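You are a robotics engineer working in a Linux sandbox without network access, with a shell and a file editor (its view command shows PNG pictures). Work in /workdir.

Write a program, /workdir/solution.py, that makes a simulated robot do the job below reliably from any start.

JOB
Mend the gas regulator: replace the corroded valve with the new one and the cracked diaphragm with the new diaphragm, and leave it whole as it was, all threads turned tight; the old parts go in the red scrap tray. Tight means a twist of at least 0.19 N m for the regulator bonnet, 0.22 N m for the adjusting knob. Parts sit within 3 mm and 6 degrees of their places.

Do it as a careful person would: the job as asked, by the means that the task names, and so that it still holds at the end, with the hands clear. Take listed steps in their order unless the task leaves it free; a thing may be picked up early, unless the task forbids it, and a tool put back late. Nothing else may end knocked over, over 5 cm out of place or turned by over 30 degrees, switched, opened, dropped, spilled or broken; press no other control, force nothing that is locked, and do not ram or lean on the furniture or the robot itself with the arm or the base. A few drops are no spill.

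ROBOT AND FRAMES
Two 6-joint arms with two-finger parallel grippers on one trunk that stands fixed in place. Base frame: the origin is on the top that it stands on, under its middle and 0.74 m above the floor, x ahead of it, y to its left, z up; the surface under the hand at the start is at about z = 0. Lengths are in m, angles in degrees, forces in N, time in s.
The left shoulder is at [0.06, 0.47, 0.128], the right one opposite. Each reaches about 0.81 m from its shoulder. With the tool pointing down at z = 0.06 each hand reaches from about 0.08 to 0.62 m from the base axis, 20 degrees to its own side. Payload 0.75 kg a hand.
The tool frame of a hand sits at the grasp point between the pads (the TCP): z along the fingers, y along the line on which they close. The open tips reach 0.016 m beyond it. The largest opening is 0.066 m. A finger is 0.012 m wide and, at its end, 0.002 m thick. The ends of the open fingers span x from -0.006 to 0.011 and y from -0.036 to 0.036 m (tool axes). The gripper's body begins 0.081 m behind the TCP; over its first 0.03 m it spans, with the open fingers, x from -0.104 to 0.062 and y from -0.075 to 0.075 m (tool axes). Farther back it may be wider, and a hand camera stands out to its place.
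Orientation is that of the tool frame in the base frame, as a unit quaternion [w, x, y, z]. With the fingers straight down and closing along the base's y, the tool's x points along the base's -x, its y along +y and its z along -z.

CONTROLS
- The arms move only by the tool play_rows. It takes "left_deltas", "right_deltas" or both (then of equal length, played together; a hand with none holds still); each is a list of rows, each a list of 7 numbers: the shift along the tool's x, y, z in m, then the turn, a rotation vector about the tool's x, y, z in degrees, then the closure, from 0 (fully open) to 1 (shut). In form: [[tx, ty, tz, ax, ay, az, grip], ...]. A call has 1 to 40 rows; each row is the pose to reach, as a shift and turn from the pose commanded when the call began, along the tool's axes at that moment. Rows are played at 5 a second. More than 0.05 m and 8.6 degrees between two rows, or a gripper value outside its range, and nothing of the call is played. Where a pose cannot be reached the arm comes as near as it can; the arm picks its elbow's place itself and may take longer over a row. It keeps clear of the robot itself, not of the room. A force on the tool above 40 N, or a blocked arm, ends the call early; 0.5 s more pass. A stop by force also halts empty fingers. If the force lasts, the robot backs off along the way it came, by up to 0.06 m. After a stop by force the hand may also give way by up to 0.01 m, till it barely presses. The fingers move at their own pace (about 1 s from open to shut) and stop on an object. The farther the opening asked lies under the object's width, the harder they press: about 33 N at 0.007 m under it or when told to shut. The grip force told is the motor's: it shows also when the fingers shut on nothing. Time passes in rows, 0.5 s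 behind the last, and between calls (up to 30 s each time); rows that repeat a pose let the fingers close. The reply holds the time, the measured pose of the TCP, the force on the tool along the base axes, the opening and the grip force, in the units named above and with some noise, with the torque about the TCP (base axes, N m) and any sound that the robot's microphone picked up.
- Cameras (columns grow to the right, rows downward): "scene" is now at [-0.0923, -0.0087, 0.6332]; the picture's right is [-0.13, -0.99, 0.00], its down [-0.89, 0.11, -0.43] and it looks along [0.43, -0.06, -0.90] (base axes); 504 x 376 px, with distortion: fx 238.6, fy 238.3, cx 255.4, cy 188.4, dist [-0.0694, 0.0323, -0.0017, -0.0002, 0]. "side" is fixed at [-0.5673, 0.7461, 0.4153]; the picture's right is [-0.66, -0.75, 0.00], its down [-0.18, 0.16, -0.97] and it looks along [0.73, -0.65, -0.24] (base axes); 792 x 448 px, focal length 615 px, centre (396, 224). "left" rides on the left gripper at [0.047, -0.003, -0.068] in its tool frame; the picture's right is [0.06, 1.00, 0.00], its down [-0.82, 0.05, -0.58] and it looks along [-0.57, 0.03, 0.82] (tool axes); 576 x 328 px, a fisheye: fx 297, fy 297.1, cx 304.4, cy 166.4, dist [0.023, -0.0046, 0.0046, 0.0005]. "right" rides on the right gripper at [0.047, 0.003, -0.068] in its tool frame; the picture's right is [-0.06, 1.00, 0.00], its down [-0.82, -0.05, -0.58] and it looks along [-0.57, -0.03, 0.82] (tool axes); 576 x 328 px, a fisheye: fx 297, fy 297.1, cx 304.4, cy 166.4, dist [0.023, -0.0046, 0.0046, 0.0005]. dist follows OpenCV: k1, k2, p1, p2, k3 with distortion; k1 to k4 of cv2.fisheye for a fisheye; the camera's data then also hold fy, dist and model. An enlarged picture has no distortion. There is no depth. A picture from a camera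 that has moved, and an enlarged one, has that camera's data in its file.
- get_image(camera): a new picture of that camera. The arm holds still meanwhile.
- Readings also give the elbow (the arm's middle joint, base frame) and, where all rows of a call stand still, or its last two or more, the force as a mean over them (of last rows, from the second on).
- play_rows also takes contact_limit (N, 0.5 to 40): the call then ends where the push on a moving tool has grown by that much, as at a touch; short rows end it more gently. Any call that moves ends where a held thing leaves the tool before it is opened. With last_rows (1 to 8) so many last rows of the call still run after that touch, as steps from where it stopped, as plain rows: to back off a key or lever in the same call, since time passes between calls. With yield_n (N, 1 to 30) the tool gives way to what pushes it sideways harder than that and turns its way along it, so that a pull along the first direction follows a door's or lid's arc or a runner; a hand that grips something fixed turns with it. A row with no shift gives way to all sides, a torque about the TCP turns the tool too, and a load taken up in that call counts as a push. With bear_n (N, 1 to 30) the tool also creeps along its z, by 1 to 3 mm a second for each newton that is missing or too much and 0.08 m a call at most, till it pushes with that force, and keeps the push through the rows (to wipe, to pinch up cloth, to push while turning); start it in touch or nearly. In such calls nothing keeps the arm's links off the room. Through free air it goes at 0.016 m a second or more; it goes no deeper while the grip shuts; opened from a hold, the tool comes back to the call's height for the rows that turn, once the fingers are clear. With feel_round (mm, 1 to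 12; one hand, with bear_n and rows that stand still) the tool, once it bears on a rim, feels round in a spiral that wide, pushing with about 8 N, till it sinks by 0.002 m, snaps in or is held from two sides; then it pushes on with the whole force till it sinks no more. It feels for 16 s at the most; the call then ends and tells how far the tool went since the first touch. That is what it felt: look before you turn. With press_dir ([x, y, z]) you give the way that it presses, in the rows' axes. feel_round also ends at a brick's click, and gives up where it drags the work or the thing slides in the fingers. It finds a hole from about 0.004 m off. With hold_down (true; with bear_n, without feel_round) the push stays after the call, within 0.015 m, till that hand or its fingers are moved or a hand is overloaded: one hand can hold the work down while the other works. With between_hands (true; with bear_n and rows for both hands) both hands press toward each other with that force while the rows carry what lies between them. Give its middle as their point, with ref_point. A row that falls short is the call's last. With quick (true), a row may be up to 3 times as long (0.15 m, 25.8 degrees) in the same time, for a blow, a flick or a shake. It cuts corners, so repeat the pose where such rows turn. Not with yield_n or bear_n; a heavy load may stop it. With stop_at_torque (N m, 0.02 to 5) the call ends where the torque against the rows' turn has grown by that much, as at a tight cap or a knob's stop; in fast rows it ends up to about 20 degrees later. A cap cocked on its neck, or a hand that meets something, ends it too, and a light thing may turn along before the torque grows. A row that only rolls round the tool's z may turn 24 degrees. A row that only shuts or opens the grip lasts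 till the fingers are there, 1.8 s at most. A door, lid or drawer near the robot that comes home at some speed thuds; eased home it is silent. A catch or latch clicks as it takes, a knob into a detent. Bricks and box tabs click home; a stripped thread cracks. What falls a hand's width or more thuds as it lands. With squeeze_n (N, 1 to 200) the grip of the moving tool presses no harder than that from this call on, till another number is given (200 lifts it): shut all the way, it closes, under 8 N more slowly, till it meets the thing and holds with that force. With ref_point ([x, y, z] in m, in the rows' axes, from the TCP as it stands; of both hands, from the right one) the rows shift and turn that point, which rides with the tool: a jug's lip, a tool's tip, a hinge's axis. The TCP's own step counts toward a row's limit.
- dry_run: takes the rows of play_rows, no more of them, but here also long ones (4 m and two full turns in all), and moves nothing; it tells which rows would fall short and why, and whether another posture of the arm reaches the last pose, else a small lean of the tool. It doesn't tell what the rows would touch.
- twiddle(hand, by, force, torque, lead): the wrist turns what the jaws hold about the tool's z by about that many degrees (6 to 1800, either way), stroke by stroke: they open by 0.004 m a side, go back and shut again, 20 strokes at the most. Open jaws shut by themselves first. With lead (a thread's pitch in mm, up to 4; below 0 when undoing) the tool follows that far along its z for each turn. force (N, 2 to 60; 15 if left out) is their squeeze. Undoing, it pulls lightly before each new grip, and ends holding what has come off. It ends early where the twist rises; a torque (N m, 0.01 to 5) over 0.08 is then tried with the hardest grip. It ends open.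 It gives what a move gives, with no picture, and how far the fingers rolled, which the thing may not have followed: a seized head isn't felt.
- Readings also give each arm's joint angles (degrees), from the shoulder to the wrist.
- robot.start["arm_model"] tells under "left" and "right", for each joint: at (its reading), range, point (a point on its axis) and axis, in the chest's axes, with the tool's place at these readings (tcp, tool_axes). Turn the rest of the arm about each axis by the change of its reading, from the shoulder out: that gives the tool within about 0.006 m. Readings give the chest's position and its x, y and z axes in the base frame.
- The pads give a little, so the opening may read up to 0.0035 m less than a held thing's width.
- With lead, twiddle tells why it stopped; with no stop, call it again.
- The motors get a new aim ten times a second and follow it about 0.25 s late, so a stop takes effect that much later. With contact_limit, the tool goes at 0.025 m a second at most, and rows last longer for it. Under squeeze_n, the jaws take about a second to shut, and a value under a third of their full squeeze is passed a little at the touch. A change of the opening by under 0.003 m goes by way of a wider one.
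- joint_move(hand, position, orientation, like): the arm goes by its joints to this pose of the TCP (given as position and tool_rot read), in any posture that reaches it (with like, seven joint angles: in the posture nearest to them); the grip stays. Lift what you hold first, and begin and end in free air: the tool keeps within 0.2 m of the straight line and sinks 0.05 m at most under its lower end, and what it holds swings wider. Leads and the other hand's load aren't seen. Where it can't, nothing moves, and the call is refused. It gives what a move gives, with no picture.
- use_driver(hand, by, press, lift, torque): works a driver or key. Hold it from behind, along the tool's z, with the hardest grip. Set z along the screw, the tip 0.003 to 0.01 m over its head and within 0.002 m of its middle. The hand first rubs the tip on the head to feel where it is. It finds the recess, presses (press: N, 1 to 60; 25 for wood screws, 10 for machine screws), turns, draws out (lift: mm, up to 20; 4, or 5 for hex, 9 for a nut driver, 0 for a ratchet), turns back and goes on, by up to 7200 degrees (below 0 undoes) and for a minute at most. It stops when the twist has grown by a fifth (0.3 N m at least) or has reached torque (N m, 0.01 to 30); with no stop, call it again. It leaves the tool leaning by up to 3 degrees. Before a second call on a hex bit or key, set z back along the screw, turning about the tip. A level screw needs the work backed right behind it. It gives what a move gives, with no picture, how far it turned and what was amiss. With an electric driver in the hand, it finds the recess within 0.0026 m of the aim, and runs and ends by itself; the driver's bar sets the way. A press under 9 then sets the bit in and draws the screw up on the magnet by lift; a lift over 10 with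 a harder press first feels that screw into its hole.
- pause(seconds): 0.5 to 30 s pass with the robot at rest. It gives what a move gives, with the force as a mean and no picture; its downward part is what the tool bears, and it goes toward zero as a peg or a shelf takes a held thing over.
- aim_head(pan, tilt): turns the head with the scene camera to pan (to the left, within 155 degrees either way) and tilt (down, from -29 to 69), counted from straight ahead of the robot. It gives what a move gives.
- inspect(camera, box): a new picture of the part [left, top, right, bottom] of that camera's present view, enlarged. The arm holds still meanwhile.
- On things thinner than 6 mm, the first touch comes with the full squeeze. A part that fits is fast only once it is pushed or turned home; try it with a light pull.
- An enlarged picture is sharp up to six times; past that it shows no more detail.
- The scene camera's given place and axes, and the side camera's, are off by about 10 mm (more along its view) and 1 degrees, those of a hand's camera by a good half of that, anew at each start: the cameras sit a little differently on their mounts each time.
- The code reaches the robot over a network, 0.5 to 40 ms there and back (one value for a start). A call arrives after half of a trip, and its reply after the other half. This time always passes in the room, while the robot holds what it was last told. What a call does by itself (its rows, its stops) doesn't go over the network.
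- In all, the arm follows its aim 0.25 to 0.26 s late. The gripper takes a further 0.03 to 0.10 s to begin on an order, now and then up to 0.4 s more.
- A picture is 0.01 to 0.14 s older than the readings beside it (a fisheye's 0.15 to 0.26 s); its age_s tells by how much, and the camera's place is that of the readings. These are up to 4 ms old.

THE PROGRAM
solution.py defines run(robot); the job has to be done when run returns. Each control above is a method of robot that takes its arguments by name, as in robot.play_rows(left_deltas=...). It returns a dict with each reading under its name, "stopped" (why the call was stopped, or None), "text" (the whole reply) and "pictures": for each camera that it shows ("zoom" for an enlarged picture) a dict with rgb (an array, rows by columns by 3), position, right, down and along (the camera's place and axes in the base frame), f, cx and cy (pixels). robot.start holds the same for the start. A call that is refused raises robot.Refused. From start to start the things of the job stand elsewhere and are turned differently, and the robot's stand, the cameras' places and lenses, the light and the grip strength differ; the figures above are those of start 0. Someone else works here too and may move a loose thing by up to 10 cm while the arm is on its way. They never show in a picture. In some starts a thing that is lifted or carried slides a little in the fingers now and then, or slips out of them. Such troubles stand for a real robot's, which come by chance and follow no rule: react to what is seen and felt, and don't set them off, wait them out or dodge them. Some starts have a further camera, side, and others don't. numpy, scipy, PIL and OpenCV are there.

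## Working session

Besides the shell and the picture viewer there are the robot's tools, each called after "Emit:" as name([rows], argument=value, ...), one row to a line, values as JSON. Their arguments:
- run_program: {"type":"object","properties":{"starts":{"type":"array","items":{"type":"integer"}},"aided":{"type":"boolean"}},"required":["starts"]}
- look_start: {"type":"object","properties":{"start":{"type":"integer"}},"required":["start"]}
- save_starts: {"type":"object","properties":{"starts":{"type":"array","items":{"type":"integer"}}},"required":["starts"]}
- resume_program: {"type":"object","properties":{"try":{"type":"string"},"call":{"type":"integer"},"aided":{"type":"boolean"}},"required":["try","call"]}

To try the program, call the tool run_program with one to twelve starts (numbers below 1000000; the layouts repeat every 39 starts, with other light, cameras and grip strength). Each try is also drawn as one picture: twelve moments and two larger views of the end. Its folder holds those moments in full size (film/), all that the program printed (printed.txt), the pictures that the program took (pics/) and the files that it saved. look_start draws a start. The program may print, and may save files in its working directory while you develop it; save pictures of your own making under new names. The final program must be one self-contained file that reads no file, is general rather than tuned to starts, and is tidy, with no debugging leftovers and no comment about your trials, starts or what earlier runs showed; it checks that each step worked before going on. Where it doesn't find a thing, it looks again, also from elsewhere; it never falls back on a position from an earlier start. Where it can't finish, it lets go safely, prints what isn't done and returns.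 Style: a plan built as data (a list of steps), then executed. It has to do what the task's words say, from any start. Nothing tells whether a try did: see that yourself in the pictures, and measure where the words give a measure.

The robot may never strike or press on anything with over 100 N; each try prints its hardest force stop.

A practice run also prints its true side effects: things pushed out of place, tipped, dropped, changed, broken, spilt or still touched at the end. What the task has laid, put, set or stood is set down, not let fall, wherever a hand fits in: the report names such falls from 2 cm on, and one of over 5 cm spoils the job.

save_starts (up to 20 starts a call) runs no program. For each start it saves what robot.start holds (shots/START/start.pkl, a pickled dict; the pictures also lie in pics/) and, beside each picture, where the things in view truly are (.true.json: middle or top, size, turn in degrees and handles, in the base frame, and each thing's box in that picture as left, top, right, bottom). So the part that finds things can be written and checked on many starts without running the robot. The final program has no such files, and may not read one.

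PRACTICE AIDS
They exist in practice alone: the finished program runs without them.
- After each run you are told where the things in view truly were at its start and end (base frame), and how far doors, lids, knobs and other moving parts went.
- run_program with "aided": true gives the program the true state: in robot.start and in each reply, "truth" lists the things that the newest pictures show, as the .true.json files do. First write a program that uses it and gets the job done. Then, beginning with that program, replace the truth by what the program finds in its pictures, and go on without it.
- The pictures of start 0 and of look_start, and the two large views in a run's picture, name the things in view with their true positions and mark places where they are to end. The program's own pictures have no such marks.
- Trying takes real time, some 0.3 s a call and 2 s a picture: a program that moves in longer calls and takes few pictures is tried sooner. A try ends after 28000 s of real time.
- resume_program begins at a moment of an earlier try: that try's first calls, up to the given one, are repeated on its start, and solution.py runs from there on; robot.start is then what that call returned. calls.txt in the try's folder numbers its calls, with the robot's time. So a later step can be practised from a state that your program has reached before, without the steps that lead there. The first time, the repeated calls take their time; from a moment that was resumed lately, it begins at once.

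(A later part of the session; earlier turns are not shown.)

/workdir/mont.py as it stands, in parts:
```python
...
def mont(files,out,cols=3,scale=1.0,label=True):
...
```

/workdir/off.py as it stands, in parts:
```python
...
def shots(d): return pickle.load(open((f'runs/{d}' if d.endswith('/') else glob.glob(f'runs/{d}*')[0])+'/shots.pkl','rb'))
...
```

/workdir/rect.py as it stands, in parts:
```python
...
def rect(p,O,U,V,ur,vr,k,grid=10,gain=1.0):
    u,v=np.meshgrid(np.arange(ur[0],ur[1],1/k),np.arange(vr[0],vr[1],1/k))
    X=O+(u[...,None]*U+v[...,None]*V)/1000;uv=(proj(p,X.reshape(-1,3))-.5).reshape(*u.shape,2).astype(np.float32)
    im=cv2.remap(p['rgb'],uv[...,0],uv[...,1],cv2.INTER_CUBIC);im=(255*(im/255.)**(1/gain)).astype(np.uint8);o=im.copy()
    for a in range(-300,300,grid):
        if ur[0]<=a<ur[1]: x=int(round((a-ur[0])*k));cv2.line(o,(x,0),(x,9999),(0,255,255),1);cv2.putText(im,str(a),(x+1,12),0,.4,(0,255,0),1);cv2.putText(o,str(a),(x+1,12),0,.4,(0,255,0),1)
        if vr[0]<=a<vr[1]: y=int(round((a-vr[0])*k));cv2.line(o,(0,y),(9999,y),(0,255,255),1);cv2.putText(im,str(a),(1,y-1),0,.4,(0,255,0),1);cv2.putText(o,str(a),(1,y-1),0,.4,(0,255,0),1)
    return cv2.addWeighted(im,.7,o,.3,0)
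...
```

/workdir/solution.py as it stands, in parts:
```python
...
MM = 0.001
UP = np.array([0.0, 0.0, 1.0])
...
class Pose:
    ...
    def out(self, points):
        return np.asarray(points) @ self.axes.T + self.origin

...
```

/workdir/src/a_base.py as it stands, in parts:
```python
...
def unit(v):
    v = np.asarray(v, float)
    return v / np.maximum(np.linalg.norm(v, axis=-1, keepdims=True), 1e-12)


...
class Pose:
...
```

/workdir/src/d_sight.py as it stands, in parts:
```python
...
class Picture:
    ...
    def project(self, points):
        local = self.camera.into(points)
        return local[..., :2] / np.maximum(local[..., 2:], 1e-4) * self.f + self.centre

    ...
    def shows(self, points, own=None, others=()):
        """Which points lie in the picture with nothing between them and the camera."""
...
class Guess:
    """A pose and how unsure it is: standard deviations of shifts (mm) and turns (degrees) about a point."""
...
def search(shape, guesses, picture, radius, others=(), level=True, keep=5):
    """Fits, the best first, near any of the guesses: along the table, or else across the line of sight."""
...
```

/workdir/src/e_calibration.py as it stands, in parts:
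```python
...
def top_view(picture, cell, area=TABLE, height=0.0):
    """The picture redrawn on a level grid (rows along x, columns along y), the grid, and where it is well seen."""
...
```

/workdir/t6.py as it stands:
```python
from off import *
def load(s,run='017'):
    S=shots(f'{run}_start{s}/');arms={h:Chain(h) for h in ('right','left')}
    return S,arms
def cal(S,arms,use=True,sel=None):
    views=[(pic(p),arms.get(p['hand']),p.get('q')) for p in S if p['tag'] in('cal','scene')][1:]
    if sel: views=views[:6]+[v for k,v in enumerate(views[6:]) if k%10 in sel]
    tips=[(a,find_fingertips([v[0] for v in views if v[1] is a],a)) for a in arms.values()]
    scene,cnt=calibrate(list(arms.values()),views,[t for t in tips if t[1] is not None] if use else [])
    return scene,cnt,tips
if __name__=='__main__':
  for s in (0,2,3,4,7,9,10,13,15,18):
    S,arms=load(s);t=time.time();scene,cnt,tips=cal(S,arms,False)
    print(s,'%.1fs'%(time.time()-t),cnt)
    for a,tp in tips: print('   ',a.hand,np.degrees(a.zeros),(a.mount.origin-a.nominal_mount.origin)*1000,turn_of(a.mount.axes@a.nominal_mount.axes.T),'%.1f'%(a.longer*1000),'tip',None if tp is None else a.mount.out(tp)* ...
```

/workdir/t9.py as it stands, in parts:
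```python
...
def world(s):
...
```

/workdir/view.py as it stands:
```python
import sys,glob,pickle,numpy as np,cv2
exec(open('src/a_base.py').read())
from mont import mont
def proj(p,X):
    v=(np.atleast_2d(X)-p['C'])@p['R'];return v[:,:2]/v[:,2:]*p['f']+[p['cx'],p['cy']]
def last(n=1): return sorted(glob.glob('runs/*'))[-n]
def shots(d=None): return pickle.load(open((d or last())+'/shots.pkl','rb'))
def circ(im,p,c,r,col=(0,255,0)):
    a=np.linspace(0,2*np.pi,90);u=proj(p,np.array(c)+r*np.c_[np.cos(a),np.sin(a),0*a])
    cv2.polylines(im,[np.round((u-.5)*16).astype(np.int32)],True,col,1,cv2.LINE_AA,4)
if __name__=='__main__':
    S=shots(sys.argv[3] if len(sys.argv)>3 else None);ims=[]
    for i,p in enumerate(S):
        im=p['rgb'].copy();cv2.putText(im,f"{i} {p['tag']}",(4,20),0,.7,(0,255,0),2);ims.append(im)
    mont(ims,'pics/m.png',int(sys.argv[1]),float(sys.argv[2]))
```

```bash
cd /workdir; cat > t11.py <<'EOF'
from t9 import *
from t10 import ch,samp
EOF
cat > t11.py <<'EOF'
from t9 import *
def ch(rgb): l=np.log(np.asarray(rgb,float)+3);return np.stack([l[...,0]-l[...,1],l[...,2]-l[...,1],l[...,1]],-1)
def samp(P,X):
    u=np.round(P.project(X)).astype(int);ok=np.all((u>=0)&(u<P.size),1);return P.rgb[u[ok,1],u[ok,0]]
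for s in range(20):
    d=pickle.load(open(f'shots/{s}/start.pkl','rb'));p=d['pictures']['scene'];print(s,np.round(np.array(p['position'])*1000),round(p['f']),d['head pan, tilt'],np.round(np.array(d['right_position'])*100),np.round(np.array(d['left_position'])*100),end='\n' if s%2 else ' | ')
S=[pic(p) for p in shots('016')];B=[pic(p) for p in shots('014')];a=np.linspace(0,6.28,60);circ=np.c_[np.cos(a),np.sin(a),0*a];ref=[.27,-.2,0]
for n,sh,Ps,o,rz in (('olddia',DIAPHRAGM,S[30:34],(.339,-.17,0),[(18,3)]),('ring',RING,S[27:30:2],(.169,-.272,0),[(20,12),(23.1,6)]),('spring',CAPPED_SPRING,S[22:25],(.21,-.202,0),[(16.1,20),(8,47),(16.1,42)]),('bonnet',BONNET,S[18:21],(.131,-.201,0),[(30.1,12),(26.2,28.3),(22.3,45)]),('oldvalve',VALVE,[B[0],S[35],S[34]],(.239,-.025,.058),[(7.1,16),(5,22)])):
    for r,z in rz:
        v=[]
        for P in Ps:
            q=search(sh,[Guess(Pose(o),o+.01*UP,(9,9,1,1,1,1))],P,.005)[0].pose;X=q.out(circ*r*MM+z*MM*UP);v.append(ch(samp(P,X[P.shows(X,(sh,q))]))-ref)
        v=np.vstack(v);print(n,r,z,*[np.percentile(v[:,k],[5,50,95]) for k in range(3)])
W=world(10);ims=[]
from rect import rect
for p in W:
    if p['tag']=='cal' and pic(p).shows(np.array([[0,0,.03],[-.02,0,.2]])).all():
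        d=unit(p['C']*[1,1,0]);ims.append(rect(p,np.zeros(3),np.cross(UP,d),UP,(-120,120),(-30,300),1.5,20,1.3));print(p['C'],np.cross(UP,d))
ims.append(top_view(pic(W[0]),.0025,((-.15,.7),(-.65,.65)))[0])
mont(ims[:4]+ims[-1:],'pics/m.png',5,.8)
EOF
python3 t11.py
```

```text
0 [-92.  -9. 633.] 239 [-7.3, 64.2] [ 31. -18.  30.] [34. 10. 23.] | 1 [-99.  -6. 628.] 213 [-5.9, 68.8] [ 33. -11.  23.] [31. 18. 23.]
2 [-92. -16. 629.] 207 [-12.8, 64.6] [ 32. -14.  23.] [34.  8. 23.] | 3 [-92.   4. 633.] 248 [3.7, 64.1] [ 32. -15.  23.] [28.  7. 28.]
4 [-89. -17. 637.] 208 [-13.5, 61.0] [27. -9. 27.] [32. 15. 23.] | 5 [-73.  -7. 654.] 223 [-4.5, 49.4] [ 28. -22.  32.] [29.  2. 23.]
6 [-77.   5. 648.] 209 [3.6, 52.7] [ 29. -20.  30.] [33. 11. 25.] | 7 [-99.   9. 628.] 269 [8.3, 68.8] [ 35. -23.  23.] [35.  6. 25.]
8 [-87.   2. 637.] 260 [1.9, 60.9] [ 30. -18.  28.] [35.  4. 23.] | 9 [-88.  -2. 637.] 223 [-1.1, 61.3] [ 31. -17.  27.] [33. 12. 23.]
10 [-84. -11. 642.] 202 [-8.1, 57.7] [ 32. -14.  26.] [28.  6. 27.] | 11 [-94. -16. 633.] 268 [-13.6, 64.7] [ 32. -41.  32.] [39. 47. 20.]
12 [-82.  -0. 642.] 244 [-0.3, 57.2] [ 30. -18.  29.] [28.  5. 28.] | 13 [-77. -10. 648.] 256 [-6.7, 53.0] [ 35. -30.  23.] [35.  6. 23.]
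14 [-86.  -4. 638.] 203 [-2.7, 60.3] [ 30. -18.  26.] [33. 11. 23.] | 15 [-85.  -8. 640.] 264 [-5.7, 58.8] [ 31. -16.  29.] [34. 11. 27.]
16 [-83. -18. 644.] 234 [-13.4, 55.9] [ 31. -16.  23.] [31. 17. 23.] | 17 [-90.  -6. 635.] 234 [-4.8, 62.9] [ 32. -14.  23.] [28.  8. 28.]
18 [-99.   1. 628.] 233 [0.7, 68.8] [ 39. -29.  23.] [29.  1. 23.] | 19 [-85.  -0. 639.] 268 [-0.2, 59.4] [ 32. -15.  23.] [34.  9. 23.]
olddia 18 3 [-0.19 -0.17 -0.15] [0.04 0.07 0.09] [4.15 4.56 4.74]
ring 20 12 [-0.22 -0.21 -0.19] [0.08 0.09 0.1 ] [5.18 5.4  5.47]
ring 23.1 6 [-0.15 -0.03  0.05] [-0.04  0.    0.08] [4.27 4.56 5.1 ]
spring 16.1 20 [-0.54 -0.38  0.  ] [0.04 0.6  0.72] [3.36 4.03 4.6 ]
spring 8 47 [-0.23 -0.22 -0.19] [0.13 0.14 0.16] [4.99 5.15 5.51]
spring 16.1 42 [-0.09 -0.03  0.04] [0.01 0.07 0.15] [4.12 4.34 4.71]
bonnet 30.1 12 [0.12 0.38 0.93] [-0.04 -0.    0.03] [3.5  4.08 4.51]
bonnet 26.2 28.3 [0.53 0.92 1.04] [-0.08  0.02  0.15] [3.69 3.85 4.3 ]
bonnet 22.3 45 [0.4  0.77 0.97] [-0.07 -0.01  0.04] [3.59 3.85 4.26]
oldvalve 7.1 16 [-0.58 -0.45 -0.12] [-0.46 -0.06  0.04] [3.64 4.17 5.05]
oldvalve 5 22 [-0.61 -0.58 -0.52] [-0.05 -0.03 -0.  ] [4.59 5.07 5.28]
[ 0.35 -0.11  0.28] [ 0.3   0.95 -0.  ]
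[ 0.36 -0.3   0.24] [ 0.65  0.76 -0.  ]
[0.37 0.12 0.29] [-0.31  0.95  0.  ]
[0.37 0.32 0.24] [-0.66  0.75  0.  ]
```

View /workdir/pics/m.png

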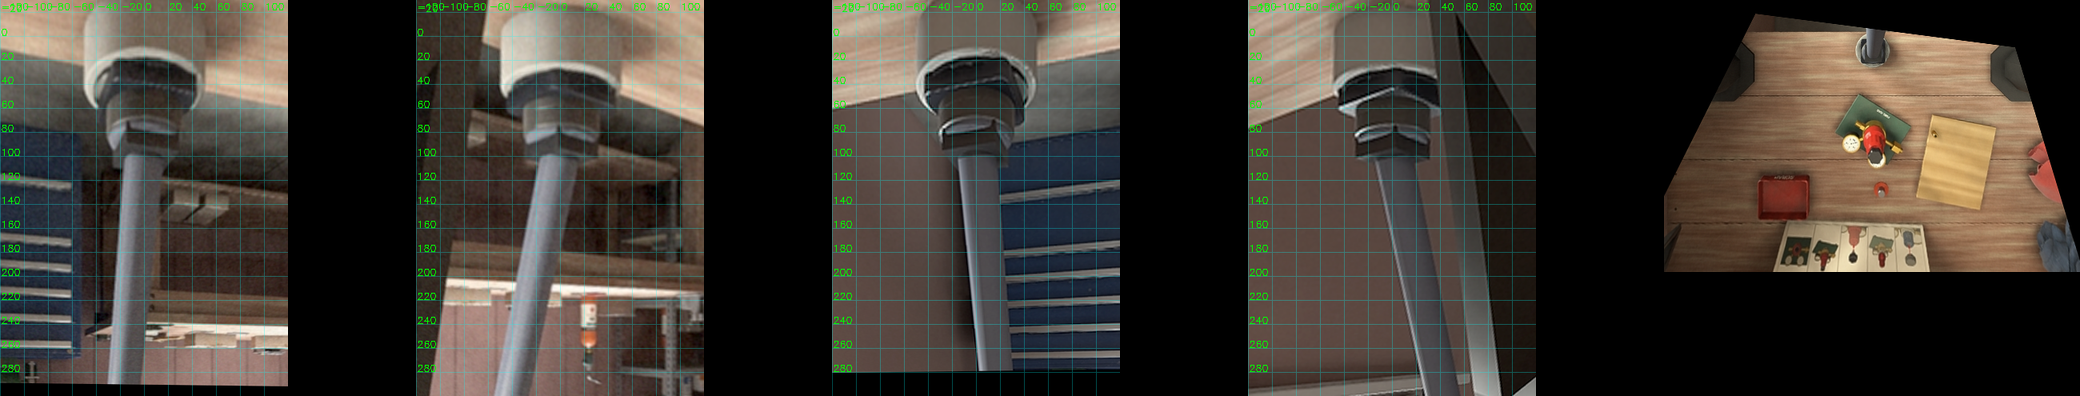

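```bash
cd /workdir && ls && wc -l src/*.py && cat src/a_base.py src/b_arm.py
```

```text
__pycache__
ba2.py
ba_feat.py
ba_fit.py
dev.py
exp.py
kin.py
lib0.py
mk.sh
mont.py
off.py
pics
plot.py
pr.sh
rect.py
runs
shots
solution.py
src
start0
t1.py
t10.py
t11.py
t2.py
t3.py
t4.py
t5.py
t6.py
t7.py
t8.py
t9.py
view.py
  115 src/a_base.py
  202 src/b_arm.py
  118 src/c_shapes.py
  161 src/d_sight.py
   98 src/e_calibration.py
   22 src/f_things.py
  716 total
import math
from dataclasses import dataclass, replace
from functools import cached_property
from itertools import combinations

import cv2
import numpy as np
from scipy import ndimage
from scipy.optimize import least_squares
from scipy.spatial.distance import cdist
from scipy.spatial.transform import Rotation

MM = 0.001
UP = np.array([0.0, 0.0, 1.0])


class Failed(Exception):
    """A step that cannot be finished."""


# ---------------------------------------------------------------- geometry

def unit(v):
    v = np.asarray(v, float)
    return v / np.maximum(np.linalg.norm(v, axis=-1, keepdims=True), 1e-12)


def norm(v):
    return float(np.linalg.norm(v))


def turn(vector):
    """Rotation matrix of a rotation vector in degrees."""
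    return Rotation.from_rotvec(np.radians(vector)).as_matrix()


def turn_of(matrix):
    """Rotation vector, in degrees, of a rotation matrix."""
    return np.degrees(Rotation.from_matrix(matrix).as_rotvec())


def angle(a, b):
    return math.degrees(math.acos(np.clip(unit(a) @ unit(b), -1, 1)))


def wrap(degrees, period=360.0):
    return (degrees + period / 2) % period - period / 2


def heading(v):
    return math.degrees(math.atan2(v[1], v[0]))


def toward(degrees):
    return np.array([math.cos(math.radians(degrees)), math.sin(math.radians(degrees)), 0.0])


def at(point, z):
    return np.array([point[0], point[1], z])


def swing(a, b):
    """The shortest rotation that takes direction a to direction b."""
    across = np.cross(a, b)
    if norm(across) < 1e-9:
        across = np.cross(a, [0.6, 0.8, 0.01])
    return turn(unit(across) * angle(a, b))


def pointing(yaw, lean=0.0):
    """Fingers down, the camera looking toward yaw; lean swings the fingertips toward yaw."""
    return turn([0, 0, yaw]) @ turn([0, -lean, 0]) @ np.diag([-1.0, 1.0, -1.0])


def rot_y(a):
    c, s = math.cos(a), math.sin(a)
    return np.array([[c, 0, s], [0, 1, 0], [-s, 0, c]])


def rot_z(a):
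    c, s = math.cos(a), math.sin(a)
    return np.array([[c, -s, 0], [s, c, 0], [0, 0, 1]])



class Pose:
    def __init__(self, origin, axes=None):
        self.origin = np.array(origin, float)
        self.axes = np.eye(3) if axes is None else axes

    @property
    def axis(self):
        return self.axes[:, 2]

    @property
    def tilt(self):
        return angle(self.axis, UP)

    def out(self, points):
        return np.asarray(points) @ self.axes.T + self.origin

    def into(self, points):
        return (np.asarray(points) - self.origin) @ self.axes

    def carry(self, other):
        return Pose(self.out(other.origin), self.axes @ other.axes)

    def relate(self, other):
        return Pose(self.into(other.origin), self.axes.T @ other.axes)

    def shifted(self, shift):
        return Pose(self.origin + shift, self.axes)

    def turned(self, rotation, about):
        return Pose(about + rotation @ (self.origin - about), rotation @ self.axes)


# ---------------------------------------------------------------- the arms

UPPER_ARM = np.array([0.05955, 0.0, 0.3])
FOREARM, HAND = 0.3, 0.19974
TIP = 0.016
OPENING = 0.066
JOINT_RANGE = np.radians([[-170, -100, 12, -120, -100, -172], [170, 68, 165, 120, 121, 172]])
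DEAD_BAND = np.radians([0.26, 0.46, 0.38, 0.11, 0.02, 0.32])
MOUNT_AXES = {
    "right": [[-0.0591, -0.816, -0.5751], [0.9983, -0.0484, -0.0339], [-0.0002, -0.5761, 0.8174]],
    "left": [[0.062, -0.8164, -0.5742], [0.9981, 0.0509, 0.0354], [0.0003, -0.5753, 0.8179]],
}
# Errors of an arm: six joint zeros, the shift and the turn of its camera's mount, and the length of its hand.
ERROR_SPREAD = np.r_[np.radians([1.5, 1.5, 1.5, 3, 3, 5]), [5 * MM] * 3, np.radians([0.7] * 3), 2 * MM]


class Chain:
    """Kinematics of one arm, with its errors."""

    def __init__(self, hand):
        self.hand = hand
        self.side = 1 if hand == "right" else -1
        self.shoulder = np.array([0.06, -0.47 * self.side, 0.128])
        self.nominal_mount = Pose([0.04707, 0.0028 * self.side, -0.0684], Rotation.from_matrix(MOUNT_AXES[hand]).as_matrix())
        self.set_errors(np.zeros(13))

    def set_errors(self, errors):
        self.zeros, self.longer = errors[:6], errors[12]
        self.mount = Pose(self.nominal_mount.origin + errors[6:9], turn(np.degrees(errors[9:12])) @ self.nominal_mount.axes)

    def links(self, q):
        """TCP, tool axes, joint axes and points on them at the joint angles q."""
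        s = self.side
        waist = rot_z(s * q[0])
        upper = waist @ rot_y(q[1])
        elbow = self.shoulder + upper @ UPPER_ARM
        fore = upper @ rot_y(q[2])
        wrist = elbow + FOREARM * fore[:, 2]
        rolled = fore @ rot_z(s * q[3])
        tool = rolled @ rot_y(q[4]) @ rot_z(s * q[5])
        axes = np.array([s * UP, waist[:, 1], waist[:, 1], s * fore[:, 2], rolled[:, 1], s * tool[:, 2]])
        points = np.array([self.shoulder, self.shoulder, elbow, wrist, wrist, wrist])
        return wrist + HAND * tool[:, 2], tool, axes, points

    def jacobian(self, q):
        tcp, _, axes, points = self.links(q)
        return np.vstack([np.cross(axes, tcp - points).T, axes.T])

    def tool_at(self, q):
        """True pose of the tool at the joint readings q."""
        tcp, tool = self.links(q + self.zeros)[:2]
        return Pose(tcp + self.longer * tool[:, 2], tool)

    def solve(self, pose):
        """Joint readings that truly give this pose of the tool, or None where there are none."""
        s = self.side
        wrist = pose.origin - (HAND + self.longer) * pose.axis - self.shoulder
        upper, span = norm(UPPER_ARM), norm(wrist)
        bend = (span ** 2 - upper ** 2 - FOREARM ** 2) / (2 * upper * FOREARM)
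        if abs(bend) >= math.cos(math.radians(12)):
            return None
        bend, offset = math.acos(bend), math.atan2(UPPER_ARM[0], UPPER_ARM[2])
        q0 = s * math.atan2(wrist[1], wrist[0])
        q1 = (math.atan2(norm(wrist[:2]), wrist[2]) - offset
              - math.atan2(FOREARM * math.sin(bend), upper + FOREARM * math.cos(bend)))
        q2 = bend + offset
        rest = (rot_z(s * q0) @ rot_y(q1 + q2)).T @ pose.axes
        q = np.array([q0, q1, q2, s * math.atan2(rest[1, 2], rest[0, 2]), math.acos(np.clip(rest[2, 2], -1, 1)),
                      s * math.atan2(rest[2, 1], -rest[2, 0])]) - self.zeros
        q[5] = wrap(q[5], 2 * math.pi)
        return q if np.all((JOINT_RANGE[0] < q) & (q < JOINT_RANGE[1])) else None

    def sag(self, q):
        """How far each motor's aim has to lead its joint to bear the arm's weight."""
        _, tool, axes, points = self.links(q)
        shoulder, elbow, wrist = points[1:4]
        places = np.array([shoulder + 0.68 * (elbow - shoulder), elbow + 0.62 * (wrist - elbow), wrist + 0.1 * tool[:, 2]])
        borne = 9.81 * np.array([0.8, 0.73, 0.8]) * (np.arange(6)[:, None] <= [1, 2, 5])
        lever = borne @ places - borne.sum(1)[:, None] * points
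        return np.radians([0, 0.17, 0.15, 0.5, 0.5, 0]) * (axes[:, 0] * lever[:, 1] - axes[:, 1] * lever[:, 0])


class Arm(Chain):
    """One arm, moved in true coordinates. The motors' aim leads each joint by its sag and friction."""

    def __init__(self, robot, hand):
        super().__init__(hand)
        self.robot, self.other = robot, None
        self.read(robot.start)
        self.closure = float(np.clip(1 - self.width / OPENING, 0, 1))
        self.lose_aim()

    def read(self, reply):
        name = self.hand + "_"
        q = np.radians(np.delete(reply[name + "joint angles"], 2))
        w, x, y, z = reply[name + "tool_rot"]
        tcp, tool = self.links(q)[:2]
        miss = np.r_[reply[name + "position"] - tcp,
                     Rotation.from_matrix(Rotation.from_quat([x, y, z, w]).as_matrix() @ tool.T).as_rotvec()]
        weight = 1 / np.array([6e-5] * 3 + [8e-4] * 3)
        system = np.vstack([self.jacobian(q) * weight[:, None], np.eye(6) / 5e-4])
        self.q = q + np.linalg.lstsq(system, np.r_[miss * weight, np.zeros(6)], rcond=None)[0]
        self.width = reply[name + "width"]
        self.force = np.array(reply[name + "contact_force"])
        self.torque = np.array(reply[name + "ft_torque"])
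        self.reply = reply

    def lose_aim(self):
        """Where the motors' aim is not known, takes it to be in the middle of the friction."""
        self.aim = self.q + self.sag(self.q)
        self.drift = np.zeros(6)

    @property
    def tool(self):
        return self.tool_at(self.q)

    @property
    def camera(self):
        return self.tool.carry(self.mount)

    def play(self, aims, closures=None, **options):
        """Plays joint aims as rows. Tells whether they ran to their end."""
        closures = [self.closure] * len(aims) if closures is None else closures
        for first in range(0, len(aims), 40):
            origin, frame = self.links(self.aim)[:2]
            rows = []
            for aim, closure in zip(aims[first:first + 40], closures[first:first + 40]):
                tcp, tool = self.links(aim)[:2]
                rows.append([float(v) for v in (*frame.T @ (tcp - origin), *turn_of(frame.T @ tool), closure)])
            reply = self.robot.play_rows(**{self.hand + "_deltas": rows}, **options)
            self.read(reply)
            self.other.read(reply)
            self.aim, self.closure = aim, closure
            if reply["stopped"]:
                self.lose_aim()
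                return False
        return True

    def follow(self, joints, hold=2, free=True, **options):
        """Moves through joint readings. In free air, the rest of the error refines the aim's lead."""
        before = last = self.q
        lead = np.clip(self.aim - last - self.sag(last) - self.drift, -DEAD_BAND, DEAD_BAND)
        aims = []
        for q in joints:
            lead = np.clip(lead + 12 * (q - last), -DEAD_BAND, DEAD_BAND)
            aims.append(q + self.sag(q) + self.drift + lead)
            last = q
        if not self.play(aims + aims[-1:] * hold, **options):
            return False
        if free:
            slack = self.aim - self.q - self.sag(self.q)
            moved = (np.abs(self.q - before) > np.radians(0.06)) & (np.abs(lead) > 0.9 * DEAD_BAND)
            if len(joints) < 3:
                moved &= (self.q - before) * lead > 0
            self.drift = np.where(moved, slack - lead, np.clip(self.drift, slack - DEAD_BAND, slack + DEAD_BAND))
        return True

    def arc(self, first, last, step=0.035):
        """Joint readings from one posture to another, evenly spaced."""
        change = last - first
        speed = max(norm(self.jacobian(q)[:3] @ change) for q in (first, first + change / 2, last))
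        count = 1 + int(max(speed / step, np.degrees(np.abs(change[[0, 3, 4, 5]]).sum() + abs(change[1] + change[2])) / 8))
        return [first + change * k / count for k in range(1, count + 1)]

    def line(self, first, end, step=0.02):
        """Joint readings along a straight line from a posture to a pose, or None where it leaves the arm's reach."""
        start, last = self.tool_at(first), self.solve(end)
        if last is None:
            return None
        shift, rotation = end.origin - start.origin, turn_of(end.axes @ start.axes.T)
        count = 1 + int(max(norm(shift) / step, norm(rotation) / 6))
        joints = [self.solve(Pose(start.origin + k * shift, turn(k * rotation) @ start.axes))
                  for k in np.arange(1, count) / count] + [last]
        if any(q is None for q in joints) or np.abs(np.diff([first] + joints, axis=0)).max() > 0.5:
            return None
        return joints

    def move(self, pose, step=0.02, **options):
        joints = self.line(self.q, pose, step)
        if joints is None:
            raise Failed(f"the {self.hand} arm cannot reach {np.round(pose.origin, 3)}")
        return self.follow(joints, **options)

    def settle(self, pose, within=0.5 * MM, tries=8):
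        """Small corrections until the tool is where it should be."""
        goal = self.solve(pose)
        for _ in range(tries):
            miss = pose.origin - self.tool.origin
            if goal is None or (norm(miss * [1, 1, 0.5]) < within and norm(turn_of(pose.axes @ self.tool.axes.T)) < 0.8):
                return True
            step = goal - self.q
            step[np.abs(step) < np.radians([0.03, 0.08, 0.08, 0.1, 0, 0.4])] = 0
            jacobian = self.jacobian(self.q)[:3]
            step[3:5] += np.clip(np.linalg.lstsq(jacobian[:, 3:5], miss - jacobian @ step, rcond=None)[0], -0.004, 0.004)
            self.follow([self.q + step], hold=2)
        return False

    def open_to(self, width, **options):
        closure = float(np.clip(1 - width / OPENING, 0, 1))
        self.play([self.aim] * 2, [closure] * 2, **options)
```

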